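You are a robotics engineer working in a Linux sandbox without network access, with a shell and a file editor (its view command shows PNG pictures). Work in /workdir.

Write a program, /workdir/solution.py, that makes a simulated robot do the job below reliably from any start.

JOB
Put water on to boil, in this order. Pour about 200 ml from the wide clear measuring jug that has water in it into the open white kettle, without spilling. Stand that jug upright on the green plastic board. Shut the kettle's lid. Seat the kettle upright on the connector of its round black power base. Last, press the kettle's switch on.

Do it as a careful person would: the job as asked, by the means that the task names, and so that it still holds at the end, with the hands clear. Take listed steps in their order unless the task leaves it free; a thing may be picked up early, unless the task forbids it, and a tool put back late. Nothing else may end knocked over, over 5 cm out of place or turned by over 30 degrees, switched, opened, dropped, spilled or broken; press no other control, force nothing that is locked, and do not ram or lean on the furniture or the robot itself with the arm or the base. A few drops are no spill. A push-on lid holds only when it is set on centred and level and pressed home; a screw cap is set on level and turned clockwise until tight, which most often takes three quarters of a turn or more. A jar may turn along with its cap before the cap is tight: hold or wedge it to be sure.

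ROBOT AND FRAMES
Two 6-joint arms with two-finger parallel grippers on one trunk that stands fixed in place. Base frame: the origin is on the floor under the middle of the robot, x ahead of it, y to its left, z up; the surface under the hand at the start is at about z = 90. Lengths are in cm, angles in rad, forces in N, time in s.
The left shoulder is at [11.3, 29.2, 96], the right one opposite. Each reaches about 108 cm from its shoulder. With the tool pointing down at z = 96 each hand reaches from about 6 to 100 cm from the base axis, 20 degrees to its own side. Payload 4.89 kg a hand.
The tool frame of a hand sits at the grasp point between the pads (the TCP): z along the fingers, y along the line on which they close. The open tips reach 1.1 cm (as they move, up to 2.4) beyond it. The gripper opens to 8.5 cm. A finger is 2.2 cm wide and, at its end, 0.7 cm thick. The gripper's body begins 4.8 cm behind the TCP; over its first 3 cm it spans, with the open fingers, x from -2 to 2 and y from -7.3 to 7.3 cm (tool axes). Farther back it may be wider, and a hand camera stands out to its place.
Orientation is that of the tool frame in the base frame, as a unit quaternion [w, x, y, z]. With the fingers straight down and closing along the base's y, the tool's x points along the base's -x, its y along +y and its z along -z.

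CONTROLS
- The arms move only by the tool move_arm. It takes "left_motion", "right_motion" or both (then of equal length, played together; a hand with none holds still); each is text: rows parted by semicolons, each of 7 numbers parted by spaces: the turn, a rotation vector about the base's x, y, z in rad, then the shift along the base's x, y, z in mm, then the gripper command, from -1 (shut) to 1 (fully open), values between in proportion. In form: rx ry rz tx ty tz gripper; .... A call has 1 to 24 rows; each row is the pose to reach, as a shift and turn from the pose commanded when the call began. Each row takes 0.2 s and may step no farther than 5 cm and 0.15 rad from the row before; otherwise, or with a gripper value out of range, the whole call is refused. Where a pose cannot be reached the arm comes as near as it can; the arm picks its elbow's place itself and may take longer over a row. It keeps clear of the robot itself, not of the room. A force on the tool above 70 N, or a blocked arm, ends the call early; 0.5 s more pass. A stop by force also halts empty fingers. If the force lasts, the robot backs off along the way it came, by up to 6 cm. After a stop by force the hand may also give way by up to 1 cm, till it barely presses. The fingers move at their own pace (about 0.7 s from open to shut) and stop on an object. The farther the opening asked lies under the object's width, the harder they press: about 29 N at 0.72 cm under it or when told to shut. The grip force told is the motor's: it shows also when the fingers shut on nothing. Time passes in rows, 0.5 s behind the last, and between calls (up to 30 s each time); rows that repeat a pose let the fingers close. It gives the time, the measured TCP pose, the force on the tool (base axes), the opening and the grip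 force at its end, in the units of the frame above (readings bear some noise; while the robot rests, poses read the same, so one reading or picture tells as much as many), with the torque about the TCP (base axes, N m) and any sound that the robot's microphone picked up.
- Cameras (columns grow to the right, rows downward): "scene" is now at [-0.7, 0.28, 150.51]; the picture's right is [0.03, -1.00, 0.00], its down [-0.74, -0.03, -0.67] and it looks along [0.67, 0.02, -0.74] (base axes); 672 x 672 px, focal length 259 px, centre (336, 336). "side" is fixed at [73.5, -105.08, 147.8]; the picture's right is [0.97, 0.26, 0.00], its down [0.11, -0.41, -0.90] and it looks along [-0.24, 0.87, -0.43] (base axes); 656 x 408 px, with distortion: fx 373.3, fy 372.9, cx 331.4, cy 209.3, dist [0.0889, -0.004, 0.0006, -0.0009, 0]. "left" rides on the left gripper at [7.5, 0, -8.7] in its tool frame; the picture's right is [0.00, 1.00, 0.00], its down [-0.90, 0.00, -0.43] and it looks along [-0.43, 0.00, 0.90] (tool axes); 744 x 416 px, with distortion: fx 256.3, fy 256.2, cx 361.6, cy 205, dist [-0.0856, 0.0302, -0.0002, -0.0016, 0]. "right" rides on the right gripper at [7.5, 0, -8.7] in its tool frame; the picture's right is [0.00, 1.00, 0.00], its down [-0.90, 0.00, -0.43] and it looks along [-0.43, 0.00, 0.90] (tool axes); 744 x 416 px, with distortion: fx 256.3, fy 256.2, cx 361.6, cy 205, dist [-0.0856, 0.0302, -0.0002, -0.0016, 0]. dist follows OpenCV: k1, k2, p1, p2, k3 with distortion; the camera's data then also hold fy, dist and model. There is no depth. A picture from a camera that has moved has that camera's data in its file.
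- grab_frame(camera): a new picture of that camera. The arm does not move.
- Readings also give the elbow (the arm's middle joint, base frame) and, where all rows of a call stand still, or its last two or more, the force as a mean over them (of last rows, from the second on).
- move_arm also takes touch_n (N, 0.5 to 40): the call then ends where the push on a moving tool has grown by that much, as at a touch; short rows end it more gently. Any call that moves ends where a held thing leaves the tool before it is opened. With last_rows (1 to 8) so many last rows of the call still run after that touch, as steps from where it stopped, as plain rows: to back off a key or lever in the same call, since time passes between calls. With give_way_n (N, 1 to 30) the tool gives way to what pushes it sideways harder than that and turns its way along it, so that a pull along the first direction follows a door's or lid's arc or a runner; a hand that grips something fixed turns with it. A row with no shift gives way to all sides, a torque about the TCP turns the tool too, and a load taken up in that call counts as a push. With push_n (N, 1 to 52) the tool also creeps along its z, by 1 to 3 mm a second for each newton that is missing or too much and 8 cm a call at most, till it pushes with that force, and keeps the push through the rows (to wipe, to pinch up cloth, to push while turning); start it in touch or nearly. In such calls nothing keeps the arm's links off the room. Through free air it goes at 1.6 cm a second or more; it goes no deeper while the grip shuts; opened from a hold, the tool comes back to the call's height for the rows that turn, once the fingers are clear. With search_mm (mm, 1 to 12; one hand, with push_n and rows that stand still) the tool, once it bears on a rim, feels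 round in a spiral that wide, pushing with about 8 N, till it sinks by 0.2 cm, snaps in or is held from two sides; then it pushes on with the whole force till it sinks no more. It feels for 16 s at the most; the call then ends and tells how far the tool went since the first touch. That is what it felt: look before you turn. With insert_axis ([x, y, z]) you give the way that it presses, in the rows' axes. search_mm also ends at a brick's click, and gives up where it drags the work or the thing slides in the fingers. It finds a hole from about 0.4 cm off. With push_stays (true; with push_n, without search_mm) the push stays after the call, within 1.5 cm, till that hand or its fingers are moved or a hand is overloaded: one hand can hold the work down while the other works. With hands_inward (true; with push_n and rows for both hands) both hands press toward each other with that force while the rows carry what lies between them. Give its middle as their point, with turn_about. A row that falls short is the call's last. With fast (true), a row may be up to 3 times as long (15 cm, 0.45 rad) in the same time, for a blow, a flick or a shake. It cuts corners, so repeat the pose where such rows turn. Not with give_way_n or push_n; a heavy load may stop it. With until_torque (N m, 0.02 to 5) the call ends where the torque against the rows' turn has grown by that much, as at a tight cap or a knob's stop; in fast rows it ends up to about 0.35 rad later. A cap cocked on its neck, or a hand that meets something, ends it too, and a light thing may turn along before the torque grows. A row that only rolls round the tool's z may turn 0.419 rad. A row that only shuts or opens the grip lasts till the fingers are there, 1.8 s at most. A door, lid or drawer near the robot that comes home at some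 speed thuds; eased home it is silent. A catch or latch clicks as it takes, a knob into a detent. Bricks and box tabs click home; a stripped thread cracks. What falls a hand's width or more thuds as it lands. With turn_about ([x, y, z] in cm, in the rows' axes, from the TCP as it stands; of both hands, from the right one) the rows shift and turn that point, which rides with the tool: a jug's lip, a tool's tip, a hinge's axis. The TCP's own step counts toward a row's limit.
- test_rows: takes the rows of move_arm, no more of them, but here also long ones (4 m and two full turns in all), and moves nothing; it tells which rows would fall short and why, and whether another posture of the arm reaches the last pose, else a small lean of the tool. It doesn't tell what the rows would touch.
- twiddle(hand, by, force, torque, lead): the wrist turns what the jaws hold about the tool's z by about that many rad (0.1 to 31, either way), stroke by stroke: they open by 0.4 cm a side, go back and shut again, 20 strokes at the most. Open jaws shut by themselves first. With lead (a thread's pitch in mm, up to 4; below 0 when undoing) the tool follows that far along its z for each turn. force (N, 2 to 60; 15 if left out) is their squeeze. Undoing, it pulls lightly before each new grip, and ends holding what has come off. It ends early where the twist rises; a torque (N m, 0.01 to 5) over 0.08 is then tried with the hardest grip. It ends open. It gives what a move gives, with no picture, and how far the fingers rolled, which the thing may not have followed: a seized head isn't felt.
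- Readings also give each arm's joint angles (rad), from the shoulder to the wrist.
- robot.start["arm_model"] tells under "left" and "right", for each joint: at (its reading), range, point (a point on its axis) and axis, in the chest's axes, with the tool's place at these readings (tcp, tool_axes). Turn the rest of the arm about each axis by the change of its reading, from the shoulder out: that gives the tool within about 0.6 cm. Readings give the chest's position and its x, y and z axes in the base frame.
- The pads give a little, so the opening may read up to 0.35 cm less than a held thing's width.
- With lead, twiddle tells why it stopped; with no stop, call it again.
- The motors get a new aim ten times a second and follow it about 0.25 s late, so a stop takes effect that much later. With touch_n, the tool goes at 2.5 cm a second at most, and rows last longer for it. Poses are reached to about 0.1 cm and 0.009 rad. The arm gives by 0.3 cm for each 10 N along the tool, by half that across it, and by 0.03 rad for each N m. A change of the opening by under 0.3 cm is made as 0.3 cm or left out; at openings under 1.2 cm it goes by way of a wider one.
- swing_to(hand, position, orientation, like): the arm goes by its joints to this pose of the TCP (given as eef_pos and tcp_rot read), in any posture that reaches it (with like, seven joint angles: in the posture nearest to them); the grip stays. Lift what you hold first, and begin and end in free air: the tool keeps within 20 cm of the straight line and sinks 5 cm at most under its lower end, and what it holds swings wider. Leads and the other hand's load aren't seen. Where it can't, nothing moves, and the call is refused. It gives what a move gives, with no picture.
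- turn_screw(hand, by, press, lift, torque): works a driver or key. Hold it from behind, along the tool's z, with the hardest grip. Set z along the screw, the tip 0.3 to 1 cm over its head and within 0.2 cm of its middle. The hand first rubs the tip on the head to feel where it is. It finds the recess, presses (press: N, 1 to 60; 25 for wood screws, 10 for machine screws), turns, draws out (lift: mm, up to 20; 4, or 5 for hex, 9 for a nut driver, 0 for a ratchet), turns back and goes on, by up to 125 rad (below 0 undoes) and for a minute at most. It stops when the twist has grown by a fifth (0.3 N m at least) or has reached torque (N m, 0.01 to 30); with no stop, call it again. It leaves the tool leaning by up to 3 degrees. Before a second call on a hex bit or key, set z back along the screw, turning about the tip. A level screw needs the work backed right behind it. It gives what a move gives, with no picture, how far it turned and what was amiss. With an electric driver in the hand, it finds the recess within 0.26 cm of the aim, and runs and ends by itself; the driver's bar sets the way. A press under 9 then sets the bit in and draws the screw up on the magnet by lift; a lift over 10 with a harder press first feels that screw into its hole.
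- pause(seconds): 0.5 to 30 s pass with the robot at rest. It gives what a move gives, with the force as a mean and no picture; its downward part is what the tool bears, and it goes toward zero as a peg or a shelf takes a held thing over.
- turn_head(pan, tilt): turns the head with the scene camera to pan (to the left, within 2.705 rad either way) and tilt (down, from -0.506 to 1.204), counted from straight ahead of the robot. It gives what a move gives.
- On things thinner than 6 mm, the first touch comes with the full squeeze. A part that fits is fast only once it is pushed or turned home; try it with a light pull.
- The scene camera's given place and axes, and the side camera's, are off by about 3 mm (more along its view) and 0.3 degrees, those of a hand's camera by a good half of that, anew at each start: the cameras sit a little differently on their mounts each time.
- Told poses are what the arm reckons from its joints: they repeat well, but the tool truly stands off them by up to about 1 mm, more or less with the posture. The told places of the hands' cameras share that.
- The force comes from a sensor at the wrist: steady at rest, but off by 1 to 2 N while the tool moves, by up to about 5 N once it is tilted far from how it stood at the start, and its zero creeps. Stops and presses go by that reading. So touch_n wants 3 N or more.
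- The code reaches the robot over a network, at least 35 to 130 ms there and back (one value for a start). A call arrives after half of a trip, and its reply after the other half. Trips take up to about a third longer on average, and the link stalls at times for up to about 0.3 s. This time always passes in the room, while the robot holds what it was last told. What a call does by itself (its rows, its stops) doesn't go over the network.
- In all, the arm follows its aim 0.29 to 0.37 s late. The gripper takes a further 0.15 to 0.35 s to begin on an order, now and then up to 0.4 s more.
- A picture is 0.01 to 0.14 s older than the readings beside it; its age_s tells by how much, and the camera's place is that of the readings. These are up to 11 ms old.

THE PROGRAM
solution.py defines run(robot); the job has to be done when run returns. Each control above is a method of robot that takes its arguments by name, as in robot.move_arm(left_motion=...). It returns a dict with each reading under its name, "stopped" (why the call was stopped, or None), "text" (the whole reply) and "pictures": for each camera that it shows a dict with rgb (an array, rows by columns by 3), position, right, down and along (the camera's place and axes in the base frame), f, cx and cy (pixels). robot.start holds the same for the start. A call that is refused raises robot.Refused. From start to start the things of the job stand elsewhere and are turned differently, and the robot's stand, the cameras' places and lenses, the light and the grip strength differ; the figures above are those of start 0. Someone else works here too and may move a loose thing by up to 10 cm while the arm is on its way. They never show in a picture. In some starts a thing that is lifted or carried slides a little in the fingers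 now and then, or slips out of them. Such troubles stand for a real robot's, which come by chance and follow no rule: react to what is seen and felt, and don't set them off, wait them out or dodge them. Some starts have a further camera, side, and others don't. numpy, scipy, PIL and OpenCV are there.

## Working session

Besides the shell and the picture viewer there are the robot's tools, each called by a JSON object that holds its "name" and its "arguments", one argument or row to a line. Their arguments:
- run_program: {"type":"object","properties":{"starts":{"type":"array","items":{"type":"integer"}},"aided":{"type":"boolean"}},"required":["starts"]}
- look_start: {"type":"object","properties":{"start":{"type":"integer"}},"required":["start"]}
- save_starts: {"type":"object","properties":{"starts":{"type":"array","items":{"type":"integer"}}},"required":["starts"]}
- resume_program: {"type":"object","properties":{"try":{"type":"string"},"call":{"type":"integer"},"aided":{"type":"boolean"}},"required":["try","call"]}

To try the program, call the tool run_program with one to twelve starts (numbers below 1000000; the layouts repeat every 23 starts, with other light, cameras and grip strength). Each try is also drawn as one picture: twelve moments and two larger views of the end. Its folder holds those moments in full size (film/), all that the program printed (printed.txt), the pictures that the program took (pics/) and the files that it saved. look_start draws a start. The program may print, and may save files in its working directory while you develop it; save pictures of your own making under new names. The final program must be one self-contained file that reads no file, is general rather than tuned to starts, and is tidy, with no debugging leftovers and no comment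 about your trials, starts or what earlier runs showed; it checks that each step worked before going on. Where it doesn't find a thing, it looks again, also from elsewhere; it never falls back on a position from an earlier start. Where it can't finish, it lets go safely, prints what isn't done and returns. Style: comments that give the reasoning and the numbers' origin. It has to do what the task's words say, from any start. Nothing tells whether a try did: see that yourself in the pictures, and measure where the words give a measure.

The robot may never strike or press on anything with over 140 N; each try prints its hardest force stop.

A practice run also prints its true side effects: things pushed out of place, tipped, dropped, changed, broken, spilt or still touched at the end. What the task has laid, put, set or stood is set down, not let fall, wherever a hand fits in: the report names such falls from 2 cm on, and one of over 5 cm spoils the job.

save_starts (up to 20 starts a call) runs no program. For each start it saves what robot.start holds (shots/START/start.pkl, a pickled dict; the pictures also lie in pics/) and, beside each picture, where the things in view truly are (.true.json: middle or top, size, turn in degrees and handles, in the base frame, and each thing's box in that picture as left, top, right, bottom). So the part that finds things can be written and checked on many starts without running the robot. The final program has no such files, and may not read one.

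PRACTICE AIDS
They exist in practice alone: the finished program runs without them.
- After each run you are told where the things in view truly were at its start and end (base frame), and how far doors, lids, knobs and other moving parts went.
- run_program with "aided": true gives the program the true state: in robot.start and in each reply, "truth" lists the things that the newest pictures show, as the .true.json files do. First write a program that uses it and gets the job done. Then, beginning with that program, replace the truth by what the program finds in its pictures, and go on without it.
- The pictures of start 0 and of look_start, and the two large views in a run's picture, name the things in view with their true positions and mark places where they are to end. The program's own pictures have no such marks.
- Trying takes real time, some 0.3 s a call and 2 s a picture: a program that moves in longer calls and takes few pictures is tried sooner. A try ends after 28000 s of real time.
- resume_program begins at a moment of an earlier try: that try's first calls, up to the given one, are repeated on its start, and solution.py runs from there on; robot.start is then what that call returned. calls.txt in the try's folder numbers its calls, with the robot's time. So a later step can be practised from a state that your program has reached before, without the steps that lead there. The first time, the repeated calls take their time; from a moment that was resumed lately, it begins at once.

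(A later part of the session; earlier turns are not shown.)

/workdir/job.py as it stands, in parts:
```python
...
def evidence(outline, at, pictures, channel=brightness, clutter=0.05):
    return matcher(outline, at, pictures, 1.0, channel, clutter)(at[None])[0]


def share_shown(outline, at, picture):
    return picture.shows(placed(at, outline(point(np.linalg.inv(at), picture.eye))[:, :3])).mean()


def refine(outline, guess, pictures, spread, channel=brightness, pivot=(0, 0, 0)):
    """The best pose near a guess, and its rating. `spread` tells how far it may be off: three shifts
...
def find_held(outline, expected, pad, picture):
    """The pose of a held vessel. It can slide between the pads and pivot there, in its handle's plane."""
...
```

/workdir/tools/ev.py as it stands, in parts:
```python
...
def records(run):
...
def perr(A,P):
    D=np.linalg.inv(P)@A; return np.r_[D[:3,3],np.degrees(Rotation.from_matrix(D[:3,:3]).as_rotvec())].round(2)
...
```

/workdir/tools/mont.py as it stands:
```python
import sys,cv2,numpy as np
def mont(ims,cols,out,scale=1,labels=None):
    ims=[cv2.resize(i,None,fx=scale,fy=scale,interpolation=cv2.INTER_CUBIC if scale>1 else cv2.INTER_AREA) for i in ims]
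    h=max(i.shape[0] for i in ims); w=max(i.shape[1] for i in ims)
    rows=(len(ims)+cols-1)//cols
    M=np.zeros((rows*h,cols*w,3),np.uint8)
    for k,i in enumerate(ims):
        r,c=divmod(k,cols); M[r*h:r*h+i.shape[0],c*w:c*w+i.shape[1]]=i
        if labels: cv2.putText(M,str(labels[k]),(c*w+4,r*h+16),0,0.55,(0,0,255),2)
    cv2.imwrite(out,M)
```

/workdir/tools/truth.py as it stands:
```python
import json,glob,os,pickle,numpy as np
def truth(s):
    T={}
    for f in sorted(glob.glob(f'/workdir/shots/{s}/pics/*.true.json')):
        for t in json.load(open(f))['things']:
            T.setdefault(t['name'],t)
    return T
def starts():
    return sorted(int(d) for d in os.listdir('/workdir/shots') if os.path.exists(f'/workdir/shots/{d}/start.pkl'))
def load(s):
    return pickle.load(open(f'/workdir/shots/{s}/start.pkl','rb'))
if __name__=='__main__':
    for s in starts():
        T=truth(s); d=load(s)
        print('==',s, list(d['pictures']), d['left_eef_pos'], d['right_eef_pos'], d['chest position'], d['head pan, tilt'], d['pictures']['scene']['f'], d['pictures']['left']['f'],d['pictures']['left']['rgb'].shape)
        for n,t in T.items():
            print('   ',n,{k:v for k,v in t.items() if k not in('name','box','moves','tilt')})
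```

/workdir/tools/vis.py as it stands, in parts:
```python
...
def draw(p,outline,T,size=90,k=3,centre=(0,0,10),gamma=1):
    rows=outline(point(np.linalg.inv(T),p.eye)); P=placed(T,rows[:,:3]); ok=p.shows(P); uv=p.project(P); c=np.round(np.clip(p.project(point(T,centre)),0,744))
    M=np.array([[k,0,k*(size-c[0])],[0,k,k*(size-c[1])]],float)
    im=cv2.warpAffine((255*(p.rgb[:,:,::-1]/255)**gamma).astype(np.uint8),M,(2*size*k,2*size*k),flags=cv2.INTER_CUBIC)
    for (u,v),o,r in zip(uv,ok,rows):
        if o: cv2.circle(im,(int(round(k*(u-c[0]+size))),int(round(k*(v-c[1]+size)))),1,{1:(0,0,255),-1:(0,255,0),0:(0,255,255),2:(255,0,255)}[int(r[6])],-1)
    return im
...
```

```bash
cd /workdir && sed -n 1095,1420p job.py; ls runs/035_start2322/pics; cat tools/pm.py
```

```text
    def free_arms(self, near):
        arms = (self.left, self.right) if near[1] > -12 else (self.right, self.left)
        return [arm for arm in arms if arm is not self.holder]

    def obstacles(self, but=None):
        found = kitchen_obstacles(self.corner)
        for vessel, shape, height in ((JUG, jug_obstacles, 15),
                                      (KETTLE, partial(kettle_obstacles, lid_angle=self.lid_angle), 32)):
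            if vessel not in self.at:  # then it may stand anywhere along the front
                found.append(box((-77, -150, 0), (-48, 0, height), pose(self.corner)))
            elif vessel is not but:
                found += shape(self.at[vessel])
        return found

    def obstacles_now(self, arm):
        centres, radii = self.other(arm).body()
        return self.obstacles() + [cluster(centres, radii + OTHER_MARGIN)]

    def obstacles_at_work(self, arm, vessel):
        """What is in the way of an arm that handles a vessel; the other arm will be parked by then."""
        hand = self.other(arm).hand
        centres, radii = arm_balls(hand, PARKED[hand][None], 8.5)
        return self.obstacles(vessel) + [cluster(centres[0], radii + OTHER_MARGIN)]

    def travel(self, arm, goal):
        """Move an empty hand to these joint angles, round everything known."""
        way = plan_way(arm.hand, arm.joints, goal, arm.opening, self.obstacles_now(arm))
        if way is None or not arm.follow(forward(arm.hand, way)[0]):
            raise Upset(f"the {arm.hand} arm has no free way")

    def park(self, arm):
        if np.abs(arm.joints - PARKED[arm.hand]).max() > 0.05:
            self.travel(arm, PARKED[arm.hand])

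    def reach(self, arm, tool):
        goal = inverse(arm.hand, tool)
        if goal is None:
            raise Upset(f"the {arm.hand} arm cannot reach there")
        self.park(self.other(arm))
        self.travel(arm, goal[0])

    # ------------------------------------------------------------ seeing
    def picture(self, camera, reply):
        screens = [self.left.body(), self.right.body()]
        if self.held and camera != self.holder.hand:
            axis = np.linspace(5 * UP, self.held.top * UP, 3)
            screens.append((placed(self.at[self.held], axis), np.full(3, 7.0)))
        return Picture(reply["pictures"][camera], [np.concatenate(part) for part in zip(*screens)])

    def look(self, camera):
        return self.picture(camera, self.link.call("grab_frame", camera=camera))

    def look_from(self, arm, target, distance, elevations, unlike=()):
        """A picture of a point from the nearest free place away from the earlier ones; none if there is none."""
        obstacles = self.obstacles_now(arm)
        options = sorted(views(arm.hand, target, distance, elevations),
                         key=lambda view: effort(view[0] - arm.joints))
        for q, eye in options:
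            sight = np.linspace(eye, target + ring(5, 0, 6), 12)[:7]
            if (all(np.linalg.norm(eye - picture.eye) > distance / 2 for picture in unlike)
                    and clearance(obstacles, sight, 0) > 0
                    and arm_clearance(arm.hand, q[None], 8.5, obstacles) > 3):
                self.travel(arm, q)
                if arm.opening < OPENING:  # shut fingers stand in the middle of the picture
                    arm.grip(OPENING)
                return [self.look(arm.hand)]
        return []

    def outline(self, thing):
        return partial(kettle_outline, lid_angle=self.lid_angle) if thing is KETTLE else thing.outline

    def region(self, thing):
        """Two corners of where to search: the gap at the wall for the power base, else the counter's front."""
        return self.corner[:2] - (((26, 100), (6, 45)) if thing is BASE else ((76, 140), (48, 10)))

    def at_the_back(self, thing):
        return self.at[thing][0, 3] > self.corner[0] - 33

    def spot(self, thing, pictures, anywhere=False):
        """A standing thing's pose if the pictures leave no doubt of it, else None."""
        outline = self.outline(thing)
        support = partial(evidence, outline, pictures=pictures, channel=thing.channel)
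        if anywhere:
            at = thing.find(outline, *self.region(thing), COUNTER + BOARD_SIZE[2] * (thing is BOARD), pictures)[0]
        else:
            # Someone may have moved it by 10 cm. The base, and the kettle on it, may also stand askew.
            was, askew = self.at[thing], self.at_the_back(thing)
            at = thing.find(outline, was[:2, 3] - 12, was[:2, 3] + 12, was[2, 3], pictures)[0]
            spread = (0.4, 0.4, 0.3 * askew, 0.04 * askew, 0.04 * askew, 0.04 * (thing is not BASE))
            still = refine(outline, was, pictures, spread, thing.channel)[0]
            lead = support(at) - support(still)
            if gap(at, still)[0] < 1.5:  # the less of it is in view, the more easily a wrong turn matches by chance
                lead *= max(share_shown(outline, at, picture) for picture in pictures)
            at = at if lead > 3 else still
        return at if support(at, clutter=CLUTTER) > SURE else None

    def locate(self, thing, pictures):
        """Find a standing thing. While in doubt, look from elsewhere: at its last place, then all over."""
        low, high = self.region(thing)
        aims = [(point(self.at[thing], thing.top * UP), False)] * 2 if thing in self.at else []
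        aims += [(np.r_[low + (0.5, share) * (high - low), COUNTER + thing.top], True) for share in (0.5, 0.25, 0.75)]
        looks = ((aim, anywhere, arm) for aim, anywhere in aims for arm in self.free_arms(aim))
        found = self.spot(thing, pictures, thing not in self.at) if pictures else None
        while found is None:
            aim, anywhere, arm = next(looks, (None,) * 3)
            if arm is None:
                raise Unfinished(f"{thing.name} cannot be found standing")
            more = self.look_from(arm, aim, 38, (80, 65, 50), pictures)
            if more:
                pictures = pictures + more
                # The head's camera is too far from the base to tell it from the stone.
                found = self.spot(thing, more if thing is BASE else more + [self.look("scene")], anywhere)
        self.at[thing] = found

    def look_closely(self, thing):
        """Find a thing anew from close by, and not too steeply: from right above, the shut kettle is black
        on dark stone. The head's picture helps to tell which way a thing is turned."""
        aim = point(self.at[thing], thing.top * UP)
        close = []
        for (distance, elevations), arm in itertools.product(((32, (55,)), (40, (65, 45))), self.free_arms(aim)):
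            close = close or self.look_from(arm, aim, distance, elevations)
        self.locate(thing, close + [self.look("scene")])
        if close and not self.at_the_back(thing):
            # The hand's camera alone gives the place best, and in the terms of its own arm.
            polished, rated = refine(self.outline(thing), self.at[thing], close, (0.4, 0.4, 0, 0, 0, 0), thing.channel)
            if rated > 0.2:
                self.at[thing] = polished

    def watch(self, thing, pictures, must_see=False):
        """Make sure that the thing which the held vessel is bound for is still there."""
        was, seen = self.at[thing], self.spot(thing, pictures)
        if must_see if seen is None else not stayed(was, seen):
            self.look_closely(thing)
            self.park(self.other(self.holder))
            if not stayed(was, self.at[thing]):
                raise Upset(f"{thing.name} has been moved")

    def holds(self):
        """Fingers that have lost their vessel shut fully."""
        return self.held is not None and self.holder.read("gripper_width") > 0.7

    def sound(self):
        """Whether the handle is still so deep between the pads that the finger tips can brace the vessel."""
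        square = abs(self.holder.read("gripper_width") - self.held.bar) < 0.4
        return self.in_view and square and within(self.taken, self.grip, 1.1, 12)

    def check_hold(self):
        """Make sure of the held vessel, and measure how it now sits in the fingers. Gives the picture."""
        arm, vessel = self.holder, self.held
        picture = self.look(arm.hand)
        if not self.holds():
            raise Upset(f"{vessel.name} has slipped out of the fingers")
        at, rated = find_held(self.outline(vessel), arm.pose @ np.linalg.inv(self.grip), self.grip[:3, 3], picture)
        if rated > 0.2:
            grip = np.linalg.inv(at) @ arm.pose
            # A small change is the measure's own scatter, which the mean of old and new lessens.
            self.grip = blend(self.grip, grip, 0.5) if within(self.grip, grip, 0.25, 1.5) else grip
        self.at[vessel] = arm.pose @ np.linalg.inv(self.grip)
        self.in_view = rated > min(0.2, self.rated / 2)
        if not self.in_view:
            raise Upset(f"{vessel.name} has twisted in the fingers")
        return picture

    # ------------------------------------------------------------ handling
    def take(self, vessel, arm, grip):
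        arm.grip(OPENING)
        was = self.at[vessel]
        self.reach(arm, backed(was @ grip, APPROACH))
        self.locate(vessel, [self.look(arm.hand)])
        if not stayed(was, self.at[vessel]):
            raise Upset(f"{vessel.name} has been moved")
        if vessel is KETTLE and grip[2, 0] > 0:  # with the camera over the lid, the black handle hardly shows
            self.at[vessel] = upright(self.at[vessel][:3, 3], yaw_of(was))
        tool = self.at[vessel] @ grip
        self.reach(arm, backed(tool, APPROACH))
        arm.go(tool, step=0.5, touch_n=6)
        if gap(arm.pose, tool)[0] > 0.4:  # the tips have met the wall early, so it is nearer than it looked
            arm.go(shifted(tool, 0.4 * self.at[vessel][:3, 0]), step=0.2, touch_n=6)
        seen, rated = refine(self.outline(vessel), self.at[vessel], [self.look(arm.hand)], (0.2, 0.2, 0, 0, 0, 0.02))
        if rated < CLUTTER or gap(arm.pose, seen @ grip)[0] > 1.0 or abs(arm.grip(0) - vessel.bar) > 0.4:
            self.let_go(arm)
            raise Upset(f"the fingers have missed the handle of {vessel.name}")
        self.holder, self.held, self.rated = arm, vessel, rated
        self.grip = self.taken = np.linalg.inv(seen) @ arm.pose
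        self.lead(line(seen, shifted(seen, LIFT * UP)), step=0.7)
        self.check_hold()
        if not self.sound():
            raise Upset(f"{vessel.name} has slid in the fingers")

    def lead(self, path, step=2.0, turn=0.08):
        """Lead the held vessel along a path; gently, so that the water stays calm and the grip holds."""
        arm, vessel = self.holder, self.held
        arrived = arm.follow(np.concatenate([arm.pose[None], path[1:] @ self.grip]), step, turn)
        self.at[vessel] = arm.pose @ np.linalg.inv(self.grip)
        if not self.holds():
            raise Upset(f"{vessel.name} has slipped out of the fingers")
        if not arrived:
            raise Upset(f"the arm has stopped short with {vessel.name}")

    def carry(self, route, bound_for=None):
        """Follow a route in stretches of about 20 cm, with a look at the grip and the goal after each."""
        planned = self.grip
        for first, last in itertools.pairwise(np.linspace(0, len(route) - 1, len(route) // 9 + 2).astype(int)):
            self.lead(route[first:last + 1])
            picture = self.check_hold()
            if not within(planned, self.grip, 0.5, 4):
                raise Upset(f"{self.held.name} has slid in the fingers")
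            if bound_for:
                self.watch(bound_for, [self.look("scene"), picture], must_see=last == len(route) - 1)

    def let_go(self, arm):
        arm.grip(OPENING)
        self.holder = self.held = None
        arm.go(drawn_back(arm.pose), step=1.5)

    def set_down(self, goal, route, onto=None):
        self.carry(route, onto)
        self.lower(goal)

    def lower(self, goal):
        """Lower the held vessel until it bears, let go, and see that it stands."""
        vessel, arm = self.held, self.holder
        doubt = 1.2 if self.in_view else 6  # how far its foot may be from where it is thought to be
        over = np.clip(self.at[vessel][2, 3] - goal[2, 3], 0, doubt + 0.8)
        self.lead(line(self.at[vessel], shifted(goal, over * UP), shifted(goal, min(over, doubt) * UP)), step=0.7)
        hanging = arm.read("contact_force")[2]
        # The kettle's first touch may be on the rim or the cord; with most of its weight on it, it settles.
        arm.go(shifted(goal, -doubt * UP) @ self.grip, step=0.12, touch_n=9 if vessel is KETTLE else 5)
        self.at[vessel] = arm.pose @ np.linalg.inv(self.grip)
        if self.holds() and not self.link.reply["stopped"] and arm.read("contact_force")[2] < hanging + 2.5:
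            raise Upset(f"nothing bears {vessel.name}")
        self.let_go(arm)
        self.at[vessel] = goal
        self.locate(vessel, [self.look(arm.hand)])

    def on_board(self, at, margin):
        """Whether a pose is over the board, at least this far from its edges."""
        return (np.abs(point(np.linalg.inv(self.at[BOARD]), at[:3, 3])[:2]) < BOARD_SIZE[:2] / 2 - margin).all()

    def stand_down(self):
        """Stand the held vessel right below where it is, if the counter or the board is bare there.

        If the arm cannot turn it upright, the hand keeps its slant, and the vessel pivots back in the fingers.
        """
        vessel, arm, at = self.held, self.holder, self.at[self.held]
        obstacles, over_board = self.obstacles_at_work(arm, vessel), self.on_board(at, 0)
        shifts = sorted(itertools.product(range(-10, 11, 2), repeat=2), key=np.linalg.norm)
        for pivot, shift in itertools.product((0, -tilt_of(at)), shifts):
            grip = pivoted(self.grip[:3, 3], pivot) @ self.grip
            goal = upright((*at[:2, 3] + shift, COUNTER + BOARD_SIZE[2] * over_board), yaw_of(at))
            start, (depth, side, _) = arm.pose @ np.linalg.inv(grip), self.corner - goal[:3, 3]
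            if (54 < depth < 71 and side > 9 and (self.on_board(goal, 7) if over_board else not self.on_board(goal, -8))
                    and room_to_take(arm.hand, goal, grip, obstacles) > 0
                    and room_to_carry(arm.hand, vessel, shifted(line(start, goal), 2 * UP), grip, obstacles) > 0):
                self.grip, self.at[vessel] = grip, start
                self.lower(goal)
                return

    def recover(self):
        """Draw the hand back from a vessel that has slipped out; it is to be searched for below."""
        if self.held and not self.holds():
            vessel, lost = self.held, self.at[self.held]
            rise = BASE_SEAT if self.at_the_back(vessel) else BOARD_SIZE[2] * self.on_board(lost, 0)
            self.at[vessel] = upright((*lost[:2, 3], COUNTER + rise), yaw_of(lost))
            self.let_go(self.holder)

    # ------------------------------------------------------------ planning
    # A plan is a function of the arm, the held vessel's pose and the grip: (cost, goal, route), or None.
    def plan_to(self, vessel, goals, usable=None):
        def plan(arm, start, grip):
            bypass = self.at[KETTLE][:3, 3] if vessel is JUG else None
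            obstacles = self.obstacles_at_work(arm, vessel)
            return plan_set_down(arm.hand, vessel, start, grip, goals, obstacles, bypass, usable)
        return plan

    def plan_aside(self, vessel, usable=None):
        spots = [spot for spot in counter_spots(self.corner, self.at[vessel]) if not self.on_board(spot[1], -9)]
        return self.plan_to(vessel, spots, usable)

    def choose_grip(self, vessel, at, plan, choices, then=None):
        """The first of the choices (arm, grip) that can take a standing vessel and go on by the plan; or None.

        It must do even if a closer look shows the vessel turned by 4 degrees. One is preferred that still
        works if the grip turns out a little steeper, and also for the next plan.
        """
        fallback, lifted = None, shifted(at, LIFT * UP)
        for choice in choices:
            arm, grip = choice
            rooms = (room_to_take(arm.hand, at @ upright(0, rad(turn)), grip, self.obstacles_at_work(arm, vessel))
                     for turn in (-4, 4))
            way = all(room >= SAFE for room in rooms) and plan(arm, lifted, grip)
            if (way and plan(arm, lifted, pivoted(grip[:3, 3], -rad(2), (0, 0, 0.3)) @ grip)
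                    and (not then or then(arm, way[2][-1], grip))):
                return choice
            fallback = fallback or way and choice
        return fallback

    def fetch(self, vessel, plan, then=None):
        """Get a vessel into a hand so that the plan works, and give its goal and route.

        If need be the vessel is first stood on the counter, where a hand can take it in a better way.
        """
        untried = list(itertools.product((self.left, self.right), vessel.grips))
        # Just to turn a vessel round, a grip with the camera on its other side will do too.
        any_grip = untried + [(arm, grip @ pose(turn=(0, 0, np.pi))) for arm, grip in untried]
        usable = partial(self.choose_grip, vessel, plan=plan, choices=untried)
        if self.held and not self.sound():
            self.stand_down()
        for _ in range(4):
            if not self.held:
                self.look_closely(vessel)
                at = self.at[vessel]
                choice = usable(at, then=then)
                untried[:] = [other for other in untried if other is not choice]
                choice = choice or self.choose_grip(vessel, at, self.plan_aside(vessel, usable), any_grip)
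                if not choice:
                    break
                self.take(vessel, *choice)
            holding = self.holder, self.at[vessel], self.grip
            way = plan(*holding)
            if way and self.sound():
                return way[1:]
            # A grip that has slid far is renewed, unless the goal is nearer than a place to do that.
            aside = self.plan_aside(vessel, usable)(*holding)
            if way and (not aside or way[0] < aside[0] + 30):
                return way[1:]
117_left.json
117_left.png
119_right.json
119_right.png
120_scene.json
120_scene.png
126_left.json
126_left.png
129_left.json
129_left.png
133_left.json
133_left.png
138_left.json
138_left.png
142_left.json
142_left.png
143_scene.json
143_scene.png
146_left.json
146_left.png
150_left.json
150_left.png
153_left.json
153_left.png
155_left.json
155_left.png
161_left.json
161_left.png
163_left.json
163_left.png
164_scene.json
164_scene.png
168_left.json
168_left.png
171_left.json
171_left.png
172_scene.json
172_scene.png
175_left.json
175_left.png
179_left.json
179_left.png
"""pm.py run cols scale gamma idx..."""
import sys,glob; sys.path[:0]=['/workdir/tools']
from mont import *
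run,cols,scale,gamma=sys.argv[1],int(sys.argv[2]),float(sys.argv[3]),float(sys.argv[4])
ims=[];lab=[]
for a in sys.argv[5:]:
    r,n=a.split(':') if ':' in a else (run,a)
    f=glob.glob(f'/workdir/runs/{r}*/pics/{int(n):03d}_*.png')[0]
    im=cv2.imread(f); ims.append((255*(im/255)**gamma).astype(np.uint8)); lab.append(a)
mont(ims,cols,'/workdir/viz/m1.png',scale,lab)
```

```bash
cd /workdir && python tools/pm.py 035_start2322 2 0.8 0.7 153 175 179 168; sed -n 1420,1700p job.py
```

```text
                return way[1:]
            if not aside:
                break
            self.set_down(*aside[1:])
        raise Unfinished(f"the arms have no way for {vessel.name}")

    def plan_poke(self, paths, kettle, lid_angles):
        """The best of these paths, on which only shut fingers meet the kettle: (cost, arm, path), or None."""
        touched = [part for angle in lid_angles for part in kettle_obstacles(kettle, angle)]
        options = []
        for arm in (self.left, self.right):
            obstacles = self.obstacles_at_work(arm, KETTLE)
            for rank, path in enumerate(paths):
                room = room_for(arm.hand, path, 0, obstacles, touched=touched)
                if room >= 0:
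                    far = effort(inverse(arm.hand, path[0])[0] - arm.joints)
                    options.append((tightness(room) + 0.15 * rank + 3 * far, arm, path))
        return cheapest(options)

    def begin_poke(self, paths, lid_angles):
        """Bring shut fingers to the start of one of these paths at the kettle; gives the arm and the path."""
        was = self.at[KETTLE]
        way = self.plan_poke(paths, was, lid_angles)
        if not way:
            raise Unfinished("the fingers cannot get there")
        _, arm, path = way
        arm.grip(0)
        self.reach(arm, path[0])
        seen = self.spot(KETTLE, [self.look(arm.hand)])
        if seen is not None and not stayed(was, seen):
            self.at[KETTLE] = seen
            raise Upset("the kettle has been moved")
        return arm, path


# ---------------------------------------------------------------- the job
WANTED = 200.0  # millilitres
TRIES = 16  # for each step; every slide in the fingers takes one


class Job(Worker):
    """The steps. Each can begin again from whatever state an upset has left."""

    def __init__(self, robot):
        super().__init__(robot)
        self.filled = self.water = None  # millilitres in the jug, at first and now

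    def attempt(self, step):
        for tries_left in reversed(range(TRIES)):
            try:
                return step()
            except Upset as upset:
                self.recover()
                if not tries_left:
                    raise
                print(f"Going on from a new look: {upset}.")

    def survey(self):
        start = self.link.robot.start
        first = [self.picture(camera, start) for camera in ("scene", "left", "right")]
        # The robot stands within a hand's breadth of the same place before the counter.
        corner, rated = find_round(kitchen_outline, (98, 72), (122, 96), COUNTER, first)
        for pan in (0.3, 0.0, 0.6):
            if rated < CLUTTER:
                self.link.call("turn_head", pan=pan, tilt=0.65)
                pictures = [self.look("scene"), *first[1:]]
                corner, rated = find_round(kitchen_outline, (90, 64), (130, 104), COUNTER, pictures)
        if rated < CLUTTER:
            raise Unfinished("the counter cannot be made out")
        self.corner = corner[:3, 3]
        for thing in (KETTLE, JUG, BOARD):
            if thing not in self.at:
                self.locate(thing, first)
        self.park(self.right)

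    # ------------------------------------------------------------ pouring
    def measure_water(self):
        """Read the water's shore line in the tipped jug, at three tilts or more; None if it stays in doubt."""
        start, arm, ratings, volume = self.at[JUG], self.holder, [], None
        foot, floor = start[:3, 3] - sag(tilt_of(start)), COUNTER + BOARD_SIZE[2] * self.on_board(start, -JUG_FOOT)
        if foot[2] < floor + LIFT + 2:
            foot[2] = floor + 1  # so the counter would catch the tipped jug before the fingers lose it
        for tilt in JUG.lean + rad([0, 7, 3.5, -7, 11]):
            path = line(self.at[JUG], leaning(foot + sag(tilt), yaw_of(start), tilt))
            if volume or room_to_carry(arm.hand, JUG, path[1:], self.grip, self.obstacles_at_work(arm, JUG)) < 0.4:
                continue
            self.lead(path, turn=0.05)
            self.link.call("pause", seconds=2)  # for the water to come to rest
            picture = self.check_hold()
            if not self.sound():
                return None
            ratings.append(shore_ratings(self.at[JUG], picture))
            # A shore line mostly rates 0.3, the jug's printed scale and reflections below 0.15.
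            if len(ratings) > 2 and np.mean(ratings, 0).max() > 0.27 - 0.03 * len(ratings):
                volume = volume_shown(np.mean(ratings, 0))
        self.lead(line(self.at[JUG], start), turn=0.05)
        return volume

    def wet(self):
        """A tilt safely short of that at which the water runs; the jug is taken as half full till measured."""
        return np.clip(tilt_for(300 if self.water is None else self.water) - rad(8), rad(35), rad(60))

    def way_to_pour(self, arm, start, grip):
        return plan_pour(arm.hand, start, grip, self.at[KETTLE], self.wet(), self.obstacles_at_work(arm, JUG))

    def way_to_board(self, arm, start, grip):
        return self.plan_to(JUG, board_spots(self.at[BOARD]))(arm, start, grip)

    def tip_out(self, yaw, keep):
        """Tip the jug over the kettle until it can hold only `keep` ml, and tip it back."""
        kettle, wet, end = self.at[KETTLE], self.wet(), min(tilt_for(keep), STEEPEST)

        def tip(to, turn):
            self.lead(pour_path(kettle, yaw, np.linspace(tilt_of(self.at[JUG]), to, 20), wet), turn=turn)

        try:
            tip(wet, 0.04)
            self.watch(KETTLE, [self.look("scene"), self.check_hold()], must_see=True)
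            # Under 2 degrees a second keeps the stream thin. Between stretches the grip is measured anew.
            for _ in range(12):
                now = tilt_of(self.at[JUG])
                if now > end - rad(0.4):
                    break
                tip(min(end, now + rad(7)), 0.006)
                self.check_hold()
            self.link.call("pause", seconds=5)  # for the last of it to run over the lip
            self.check_hold()
            self.water = min(self.water, retained(max(tilt_of(self.at[JUG]), end)))
        finally:
            if self.holds():
                tip(wet, 0.04)
                tip(JUG.lean, 0.06)

    def pour(self):
        if self.filled is None:
            self.fetch(JUG, self.way_to_pour, then=self.way_to_board)
            self.filled = self.water = self.measure_water()
        if self.filled is None:  # beside the kettle there is room to tip it, and the background is another
            self.carry(self.fetch(JUG, self.way_to_pour)[1], KETTLE)
            self.filled = self.water = self.measure_water()
        if self.filled is None:
            raise Upset("the water in the jug cannot be made out")
        keep = max(self.filled - WANTED, 0)
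        for _ in range(3):
            yaw, route = self.fetch(JUG, self.way_to_pour)
            self.carry(route, KETTLE)
            self.tip_out(yaw, keep)
            # A rest of under 25 ml hardly reaches the wall; then what the tilt has left has to do.
            seen = self.measure_water() if self.water > 25 else None
            if seen is not None and abs(seen - self.water) < 45:
                self.water = seen
            short = WANTED - (self.filled - self.water)
            if short < 18 or keep <= 0:
                break
            keep -= short
        print(f"Poured about {self.filled - self.water:.0f} of {self.filled:.0f} ml.")
        if abs(short) > 40:
            print("Not done as asked: that is not about 200 ml.")

    def stand_jug_on_board(self):
        self.set_down(*self.fetch(JUG, self.way_to_board), BOARD)
        if not self.on_board(self.at[JUG], JUG_FOOT + 1):
            raise Upset("the jug does not stand well on the board")

    # ------------------------------------------------------------ the kettle
    def see_lid(self, picture):
        """Tell by a picture whether the lid is up or down."""
        def support(angle):
            outline = partial(kettle_outline, lid_angle=angle)
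            kettle = refine(outline, self.at[KETTLE], [picture], (0.3, 0.3, 0, 0, 0, 0.03))[0]
            return evidence(outline, kettle, [picture])
        self.lid_angle = max((LID_OPEN, 0.0), key=support)

    def shut_lid(self):
        """Push the lid over. It falls shut and its catch clicks; without a click it is pressed home."""
        self.look_closely(KETTLE)
        clicks = self.link.clicks
        if self.lid_angle:
            arm, path = self.begin_poke(lid_paths(self.at[KETTLE]), rad([82, 60]))
            arm.follow(path, step=0.5, touch_n=6)
            self.link.call("pause", seconds=1)
            arm.go(shifted(arm.pose, 4 * UP))
            self.see_lid(self.look(arm.hand))
            if self.link.clicks > clicks:
                self.lid_angle = 0.0
            elif self.lid_angle:
                raise Upset("the lid is still up")
        if self.link.clicks == clicks:
            arm, path = self.begin_poke(lid_pressing_paths(self.at[KETTLE]), [0.0])
            arm.follow(path, step=0.2, touch_n=15)
            pressed = self.link.reply["stopped"]
            arm.go(path[0], step=1)
            if not pressed:
                self.lid_angle = LID_OPEN
                raise Upset("the lid is not down")

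    def look_at_base(self):
        """Look from where the hand will seat the kettle: so the errors of its camera and its arm cancel."""
        spots = base_spots(self.at[BASE])
        for arm, grip, spot in itertools.product((self.left, self.right), KETTLE.grips, spots):
            if room_to_take(arm.hand, spot, grip, self.obstacles_at_work(arm, None)) > 2:
                arm.grip(OPENING)
                self.reach(arm, shifted(spot @ grip, LIFT * UP))
                self.locate(BASE, [self.look(arm.hand)])
                return

    def seats(self):
        """The turns (cost, pose) in which a hand can seat the kettle, and a finger can then get at its switch."""
        spots = []
        for at in base_spots(self.at[BASE]):
            room = max(room_to_take(arm.hand, at, grip, self.obstacles_at_work(arm, KETTLE))
                       for arm in (self.left, self.right) for grip in KETTLE.grips)
            if room >= SAFE and (poke := self.plan_poke(switch_paths(at), at, [0.0])):
                spots.append((poke[0], at))
        return [spot for spot in spots if spot[0] < cheapest(spots)[0] + 60]

    def seat_kettle(self):
        if BASE not in self.at:
            if self.held or self.at_the_back(KETTLE):  # it has been badly seated, and hides the base
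                self.set_down(*self.fetch(KETTLE, self.plan_aside(KETTLE)))
            self.locate(BASE, [])
            self.look_at_base()
        goal, route = self.fetch(KETTLE, self.plan_to(KETTLE, self.seats()))
        self.carry(route)
        base = self.at.pop(BASE)  # if this fails, the base is in doubt and is looked for anew
        self.lower(goal)
        # The dish leaves the foot 0.6 cm of play, and a cord that lies in it tilts the kettle by some degrees.
        if not within(goal, self.at[KETTLE], 1.6, 10):
            raise Upset("the kettle does not sit in the middle of its base")
        self.at[BASE] = base

    def press_switch(self):
        """The switch clicks as it goes down. Off the connector it does not stay, and clicks again."""
        if BASE not in self.at:
            self.attempt(self.seat_kettle)
        arm, path = self.begin_poke(switch_paths(self.at[KETTLE]), [0.0])
        clicks = self.link.clicks
        arm.follow(path, step=0.15, touch_n=9)
        arm.go(shifted(arm.pose, 3 * UP), path[0], step=1)
        self.link.call("pause", seconds=2)
        if self.link.clicks == clicks:
            self.look_closely(KETTLE)
            raise Upset("the switch has not gone down")
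        if (self.link.clicks - clicks) % 2 == 0:
            del self.at[BASE]
            raise Upset("the switch has sprung back, so the kettle is not on the connector")

    def withdraw(self):
        """Stand down what is still held, and take both hands away."""
        if self.held:
            self.stand_down()
        if self.held:
            way = self.plan_aside(self.held)(self.holder, self.at[self.held], self.grip)
            if not way:
                raise Unfinished(f"there is no safe place for {self.held.name}")
            self.set_down(*way[1:])
        if self.corner is not None:
            self.park(self.left)
            self.park(self.right)


def run(robot):
    job = Job(robot)
    steps = [("finding the things", job.survey), ("pouring the water", job.pour),
             ("standing the jug on the board", job.stand_jug_on_board), ("shutting the lid", job.shut_lid),
             ("seating the kettle", job.seat_kettle), ("pressing the switch", job.press_switch)]
    try:
        while steps:
            job.attempt(steps[0][1])
            del steps[0]
        print("The kettle is on.")
    except Unfinished as reason:
        print(f"Not done, since {reason}: {', '.join(name for name, _ in steps)}.")
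    try:
        job.attempt(job.withdraw)
    except Unfinished as reason:
        print(f"The hands are not clear, since {reason}.")
```

View /workdir/viz/m1.png

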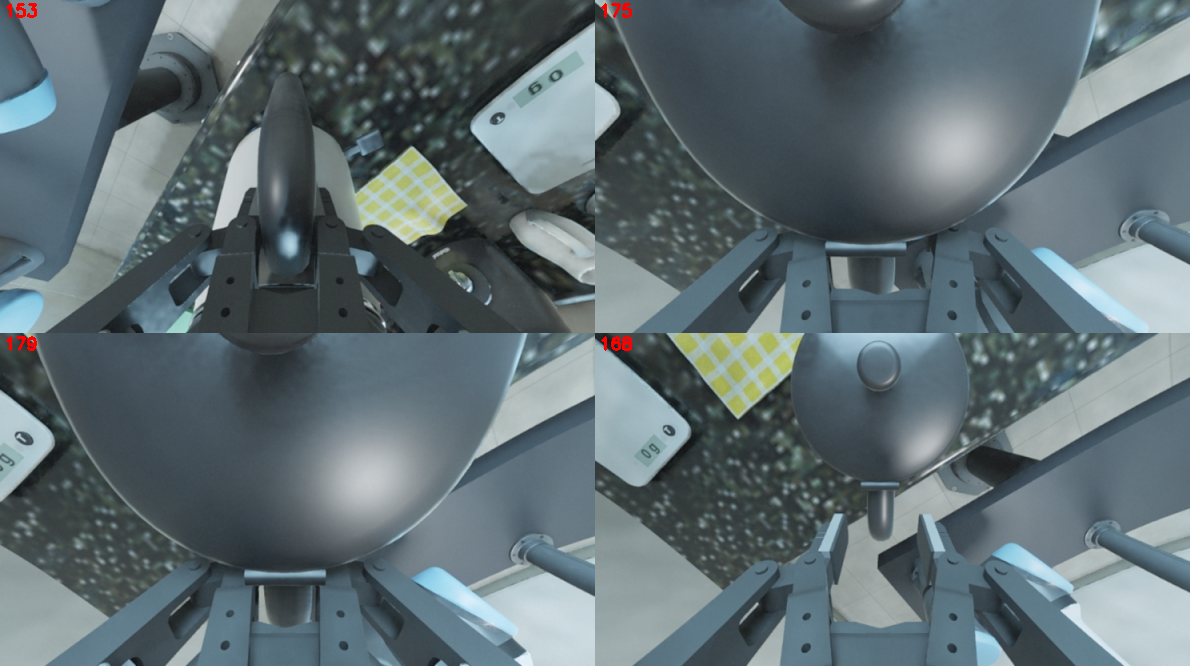

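```bash
cd /workdir && sed -n 470,640p job.py; cat tools/ev.py; cat tools/take2.py | head -40
```

```text
    def features(self, channel, blur):
        """For each pixel the gradient, scaled by the strongest one nearby so that it is near 1 on any
        clear edge, whatever the light; and how much it looks like black plastic, from -1 to 1."""
        if (channel, blur) not in self.fields:
            image = cv2.GaussianBlur(channel(self.rgb), (0, 0), blur)
            slope = np.dstack([cv2.Sobel(image, cv2.CV_32F, *order) / 8 for order in ((1, 0), (0, 1))])
            steepness = np.linalg.norm(slope, axis=2)
            strongest = cv2.dilate(steepness, np.ones((2 * round(blur + 1) + 1,) * 2))
            # The added floor, about three times the grain's gradient, keeps even areas near zero.
            slope /= strongest[..., None] + np.float32(1.5 / blur)
            # The plastic stays below a grey of 75 and is even; the stone is as dark, but speckled.
            even = 1 - 13 * blur * cv2.GaussianBlur(steepness, (0, 0), 1) / (np.abs(image) + 1)
            plastic = np.minimum(np.clip((100 - image) / 25, -1, 1), np.clip(even, -0.5, 1))
            self.fields[channel, blur] = np.dstack([slope, plastic]).astype(np.float32)
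        return self.fields[channel, blur]


def in_sight(eye, points, centres, radii):
    """Whether the lines from the eye to the points miss all balls; those at the eye itself are its mount."""
    apart = np.linalg.norm(centres - eye, axis=1)
    centres, radii, apart = (a[apart > radii + 2] for a in (centres, radii, apart))
    along = unit(points - eye) @ (centres - eye).T
    between = (along > 0) & (along < np.linalg.norm(points - eye, axis=-1)[:, None])
    return ~(between & (apart ** 2 - along ** 2 < radii ** 2)).any(1)


def sample(image, pixels):
    return cv2.remap(image, pixels.astype(np.float32), None, cv2.INTER_LINEAR)


def brightness(rgb):
    return rgb.mean(-1)


def greenness(rgb):
    return rgb[..., 1] - (rgb[..., 0] + rgb[..., 2]) / 2


# ---------------------------------------------------------------- outlines
# A thing is found by laying its outline over the pictures. An outline has a row for each of its points:
# place (3), direction (3), polarity and weight. Seen from the camera the thing lies to the left of the
# direction; the polarity tells whether it is brighter there than to the right, darker, or either.
# Points marked PLASTIC lie within a black part instead: its edges hardly show on the dark stone.
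BRIGHT, DARK, EITHER, PLASTIC = 1, -1, 0, 2
GLARE = 0.4  # pixels by which the bright side of an edge spreads over the dark one


def edge(points, polarity, weight=1.0):
    """A sharp edge through these points."""
    n = len(points)
    return np.c_[points, unit(np.gradient(points, axis=0)), np.full(n, polarity), np.full(n, weight)]


def tube(axis, radii, eye, polarity, weight=1.0):
    """The two sides of a round body with these radii about the points of its axis, as the eye sees them."""
    radii = np.broadcast_to(radii, len(axis))[:, None]
    step = np.gradient(axis, axis=0)
    ahead = unit(step)
    taper = np.gradient(radii, axis=0) / np.linalg.norm(step, axis=1, keepdims=True)
    height = ((eye - axis) * ahead).sum(1, keepdims=True)
    out = eye - axis - height * ahead
    # The line of sight grazes the body this far round from the side that faces the eye.
    cosine = (radii + taper * height) / np.linalg.norm(out, axis=1, keepdims=True)
    sine = np.sqrt(np.maximum(1 - cosine ** 2, 0))
    sides = []
    for side in (1, -1):
        spoke = cosine * unit(out) + side * sine * np.cross(ahead, unit(out))
        sides.append(np.c_[axis + radii * spoke, side * unit(ahead + taper * spoke),
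                           np.full(len(axis), polarity), weight * (sine > 0.1)])
    return np.vstack(sides)


def polyline(corners, step=0.8):
    corners = np.array(corners, float)
    marks = np.r_[0, np.cumsum(np.linalg.norm(np.diff(corners, axis=0), axis=1))]
    return np.transpose([np.interp(np.arange(step / 2, marks[-1], step), marks, axis) for axis in corners.T])


def spouted_rim(radius, z, reach, width):
    """A rim that is drawn out toward -x into a spout, in the shape of a bell curve."""
    angle = np.linspace(-np.pi, np.pi, 60, endpoint=False)
    angle -= 0.35 * np.sin(angle)  # closer steps at the spout
    return (radius + reach * np.exp(-(angle / width) ** 2))[:, None] * heading(angle + np.pi) + z * UP


def unhidden(parts, eye, solids):
    """The parts of an outline, less what the thing's own solids hide."""
    rows = np.vstack(parts)
    rays = rows[:, :3] + unit(eye - rows[:, :3]) * np.arange(0.8, 22, 0.8)[:, None, None]
    seen = rows[:, 7] > 0
    for distance in solids:
        seen &= distance(rays).min(0) > 0
    return rows[seen]


def jug_outline(eye, round_only=False):
    axis = np.linspace((0, 0, 0.6), (0, 0, 11), 14)
    body = [tube(axis, np.interp(axis[:, 2], (0, JUG_HEIGHT), (JUG_FOOT, JUG_RADIUS - 0.05)), eye, BRIGHT, 0.7),
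            edge(ring(JUG_FOOT, 0.1, 36), BRIGHT, 0.7)]
    if not round_only:
        # The handle is a strap, 2.3 cm wide and 1 cm thick, so its breadth depends on the view.
        bar = polyline([(6.3, 0, 13.5), (8.5, 0, 13.25), (9.55, 0, 12), (9.5, 0, 9), (9.35, 0, 3.5)], 0.6)
        facing = unit(np.cross(np.gradient(bar, axis=0), eye - bar))[:, 1]
        body.append(tube(bar, np.sqrt(0.25 + 1.07 * facing ** 2), eye, BRIGHT))
    rim = spouted_rim(JUG_RADIUS, JUG_HEIGHT, 0 if round_only else 1.16, 0.3)
    return np.vstack([edge(rim, BRIGHT),
                      unhidden(body, eye, [cone(np.eye(4), JUG_FOOT - 0.3, JUG_RADIUS - 0.4, JUG_HEIGHT)])])


def kettle_outline(eye, round_only=False, lid_angle=0.0):
    """The white wall ends 1.9 cm over the counter, on a black foot; the mouth is dark, lid or no lid."""
    axis = np.linspace((0, 0, 2.2), (0, 0, 18), 20)
    parts = [tube(axis, np.interp(axis[:, 2], (2, KETTLE_HEIGHT), (KETTLE_FOOT, KETTLE_RADIUS)), eye, BRIGHT),
             edge(ring(KETTLE_FOOT - 0.06, 1.82, 56), BRIGHT),
             edge(spouted_rim(5.56, KETTLE_HEIGHT, 0 if round_only else 2.0, 0.28), DARK, 0.7)]
    if not round_only:
        bar = polyline([(6.8, 0, 17.95), (9.5, 0, 18), (11.3, 0, 17.4), (12.15, 0, 15.8), (12.5, 0, 7),
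                        (11.95, 0, 5.3), (10.3, 0, 4.05), (8.2, 0, 4.05)])
        lid = lid_pose(np.eye(4), lid_angle)
        parts += [tube(bar, 1.1, eye, EITHER, 0.8), edge(bar[1:], PLASTIC, 0.4),
                  edge(placed(lid, ring(5.85, 0, 34, -2.4, 2.4)), EITHER, 0.6)]  # the lid is cut off at the spout
        # From above, the white rim of the spout is what shows the kettle's turn best.
        parts.append(edge(spouted_rim(KETTLE_RADIUS, KETTLE_HEIGHT, 2.0, 0.3)[23:38], BRIGHT, 1.2))
        parts = [unhidden(parts, eye, [cone(lid, 5.5, 5.5, 0.6)])]
        parts += [edge(placed(lid, ring(radius, 0.3, 4 * radius)), PLASTIC, 0.3) for radius in (2, 3, 4)]
    return unhidden(parts, eye, [cone(pose((0, 0, 1.9)), KETTLE_FOOT - 0.4, KETTLE_RADIUS - 0.5, KETTLE_HEIGHT - 2.2)])


def base_outline(eye):
    """Black on dark stone: whether an edge is light or dark depends on what it mirrors."""
    foot = unhidden([edge(ring(BASE_RADIUS, 0.3, 48), EITHER, 0.5)], eye,
                    [cone(np.eye(4), BASE_RADIUS - 0.2, BASE_RADIUS - 0.2, BASE_HEIGHT)])
    return np.vstack([edge(ring(BASE_RADIUS, BASE_HEIGHT, 56), EITHER), edge(ring(BASE_DISH, BASE_SEAT, 56), EITHER),
                      foot])


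def board_outline(eye):
    """Its frame lies in its top. The corners are rounded, and left out."""
    corners = np.array([(1, 1, 0), (-1, 1, 0), (-1, -1, 0), (1, -1, 0)]) * BOARD_SIZE / 2
    return np.vstack([edge(polyline([a, b], 1.0)[2:-2], BRIGHT) for a, b in zip(corners, np.roll(corners, -1, 0))])


def kitchen_outline(eye):
    """The top of the stone upstand, the counter's left end, the gleam along its front, the cupboard's side."""
    lines = [((-1, -140, 7.7), (-1, -10, 7.7), DARK), ((-10, 0, 0), (-76, 0, 0), DARK),
             ((-75.1, 0, 0), (-75.1, -130, 0), BRIGHT), ((-76.1, 0, 0), (-76.1, -130, 0), DARK),
             ((-30.6, -59.2, 51.8), (0, -59.2, 51.8), BRIGHT),
             ((-30.6, -59.2, 52), (-30.6, -59.2, 80), DARK), ((0, -58.7, 52), (0, -58.7, 80), BRIGHT)]
    return np.vstack([edge(polyline([a, b], 1.5), polarity) for a, b, polarity in lines])


def matcher(outline, near, pictures, blur, channel=brightness, clutter=None):
    """A function that rates poses close to `near`, from about 0 (clutter) to 1 (every edge in its place).

    Given the rating to expect of `clutter`, it sums what the points rate above that instead. This serves
    to choose between poses that show different parts: a mean would favour one that hides the faint parts.
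    """
    views = []
    for picture in pictures:
        eye = point(np.linalg.inv(near), picture.eye)
        rows = outline(eye)
        rows = rows[picture.shows(placed(near, rows[:, :3]))]
        if len(rows):
            start, end = (picture.project(placed(near, rows[:, :3] + s * rows[:, 3:6])) for s in (0, 0.05))
            # An edge that is seen end-on is short in the picture, and counts for less.
            weights = rows[:, 7] * np.linalg.norm(np.cross(unit(rows[:, :3] - eye), rows[:, 3:6]), axis=1)
            views.append((picture, rows[:, :3], rows[:, 6], weights, unit(end - start + 1e-9)))
    # A few points may match by chance, so a small part of an outline cannot rate high.
    total = sum(view[3].sum() for view in views) + 10

import sys,glob,json; sys.path[:0]=['/workdir/tools','/workdir']
from vis import *; from cam import loadpic
def records(run):
    run=glob.glob(f'/workdir/runs/{run}*')[0]
    meta=json.load(open(run+'/meta.json')); files=sorted((f for f in glob.glob(run+'/pics/*.png') if not f.split('/')[-1].startswith('000')),key=lambda f:int(f.split('/')[-1].split('_')[0]))
    files=files[-len(meta):]
    out=[]
    for m,f in zip(meta,files):
        assert f.endswith(m['camera']+'.png'),(f,m['camera'])
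        p=Picture(loadpic(f),screens(m['r'])); m['file']=f; m['at']={k:np.array(v) for k,v in m['at'].items()}
        if m['grip'] is not None: m['grip']=np.array(m['grip'])
        out.append((p,m))
    return out
def perr(A,P):
    D=np.linalg.inv(P)@A; return np.r_[D[:3,3],np.degrees(Rotation.from_matrix(D[:3,:3]).as_rotvec())].round(2)
if __name__=='__main__':
    for k,(p,m) in enumerate(records(sys.argv[1])): print(k,m['n'],m['file'].split('/')[-1],m['by'],m['held'])
from ev import *
import truth as TR
def tool_of(p):
    C=pose(p.eye); C[:3,:3]=p.axes.T; T=C@np.linalg.inv(CAMERA); T[:3,:3]=Rotation.from_matrix(T[:3,:3]).as_matrix(); return T
def pic(run,n,opening=4.5):
    f=glob.glob(f'/workdir/runs/{run}*/pics/{n:03d}_*.png')[0]
    p=Picture(loadpic(f),(np.zeros((0,3)),np.zeros(0)))
    if 'scene' not in f:
        T=tool_of(p); hb=hand_balls(opening); p.screens=(placed(T,hb[:,:3]),hb[:,3])
    return p
if __name__=='__main__':
    K=true_pose(TR.truth(14),'kettle'); print(K[:3,3],np.degrees(yaw_of(K)))
    ims=[];lab=[]
    for n in (110,114,118,123,127,131):
        p=pic('031_start2314',n)
        at,r=refine(kettle_outline,K,[p],(.4,.4,0,0,0,.04))
        print(n,perr(at,K),round(r,2),evidence(kettle_outline,at,[p]),evidence(kettle_outline,K,[p]))
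        ims.append(draw(p,kettle_outline,at,160,2,centre=(0,0,19),gamma=.6)); lab.append(n)
    mont(ims,3,'/workdir/viz/m1.png',1,lab)
```

```bash
cd /workdir && grep -l "take .* the kettle .* cam 1.0" runs/*/printed.txt; for f in $(grep -l "take .* the kettle .* cam 1.0" runs/*/printed.txt); do echo $f; grep -A7 "take .* the kettle .* cam 1.0" $f | grep -E "take|hold" | cut -c1-170; done
```

```text
runs/017_start14/printed.txt
runs/035_start2322/printed.txt
runs/017_start14/printed.txt
[77] t=210.3 take left the kettle 73 cam 1.0
[80] t=220.6   spot kettle take/locate 1 [49.5 22.8 90. ] y-9 t0.0 err [0.2  0.04 0.  ] [ 0.   0.  -3.9] ev 13
[86] t=232.8   hold [49.1 23.1 93.2] y-8 t2.5 err [-0.3   0.23  0.19] [ 0.9  2.3 -0.9] grip [ 7.48 16.34] 75.5 2.4
[88] t=237.0   hold [51. 23. 93.] y-30 t0.2 err [-0.37  0.02  0.15] [-0.2  2.5 -0.7] grip [ 7.48 16.34] 75.5 2.4
runs/035_start2322/printed.txt
[133] t=304.1 take left the kettle 85 cam 1.0
[137] t=315.4   spot kettle take/locate 1 NONE
[140] t=320.9   spot kettle take/locate 2 [47.3 31.8 90. ] y145 t0.0 err [-0.01  0.58  0.  ] [ 0.   0.  -0.8] ev 39
[146] t=338.5   hold [37.2 39.  93.3] y143 t35.6 err [12.59 -0.57  0.32] [ -0.2 -35.6  -3.6] grip [ 5.06 15.93] 49.5 2.4
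```

```bash
cd /workdir && cat > tools/held1.py <<'EOF'
from ev import *
import job as J
for run in ('035_start2322',):
    R=records(run)
    for k,(p,m) in enumerate(R):
        if m['by'][-2]=='check_hold' or 'check_hold' in m['by']:
            if m['held']!='the kettle': continue
            exp=m['at']['the kettle']; pad=m['grip'][:3,3]
            out=kettle_outline
            spread = np.array([0.3, 0.15, 0.3, 0.015, 0.04, 0.015])
            still=refine(out,exp,[p],spread,pivot=pad)
            at,r=find_held(out,exp,pad,p)
            print(k,m['file'],'still',perr(still[0],exp),round(still[1],2),round(evidence(out,still[0],[p]),1),share_shown(out,still[0],p),'best',perr(at,exp),round(r,2),round(evidence(out,at,[p]),1),share_shown(out,at,p))
            ims=[draw(p,out,a,400,1,centre=(0,0,19),gamma=.6) for a in (still[0],at)]
mont(ims,2,'/workdir/viz/m1.png',1,['still','best'])
EOF
cd tools && OMP_NUM_THREADS=1 python held1.py
```

```text
Traceback (most recent call last):
  File "/workdir/tools/held1.py", line 6, in <module>
    if m['by'][-2]=='check_hold' or 'check_hold' in m['by']:
       ~~~~~~~^^^^
IndexError: list index out of range
```

View /workdir/viz/m1.png

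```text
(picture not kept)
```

```bash
cd /workdir/tools && sed -i "s/m\['by'\]\[-2\]=='check_hold' or //" held1.py && OMP_NUM_THREADS=1 python held1.py
```

```text
10 /workdir/runs/035_start2322/pics/153_left.png still [-0.17  0.14 -0.24  0.42  1.09  0.48] 0.34 22.3 0.5900900900900901 best [-0.17  0.14 -0.24  0.42  1.09  0.48] 0.34 22.3 0.5900900900900901
11 /workdir/runs/035_start2322/pics/155_left.png still [ 0.06  0.1  -0.14 -0.09 -0.52 -0.33] 0.37 24.9 0.5945945945945946 best [ 0.06  0.1  -0.14 -0.09 -0.52 -0.33] 0.37 24.9 0.5945945945945946
19 /workdir/runs/035_start2322/pics/179_left.png still [-1.15  0.4   0.56  0.7   3.67 -0.61] 0.29 5.9 0.5487804878048781 best [ 11.93  -0.04   0.4    0.11 -35.83  -0.09] 0.24 9.6 0.48484848484848486
```

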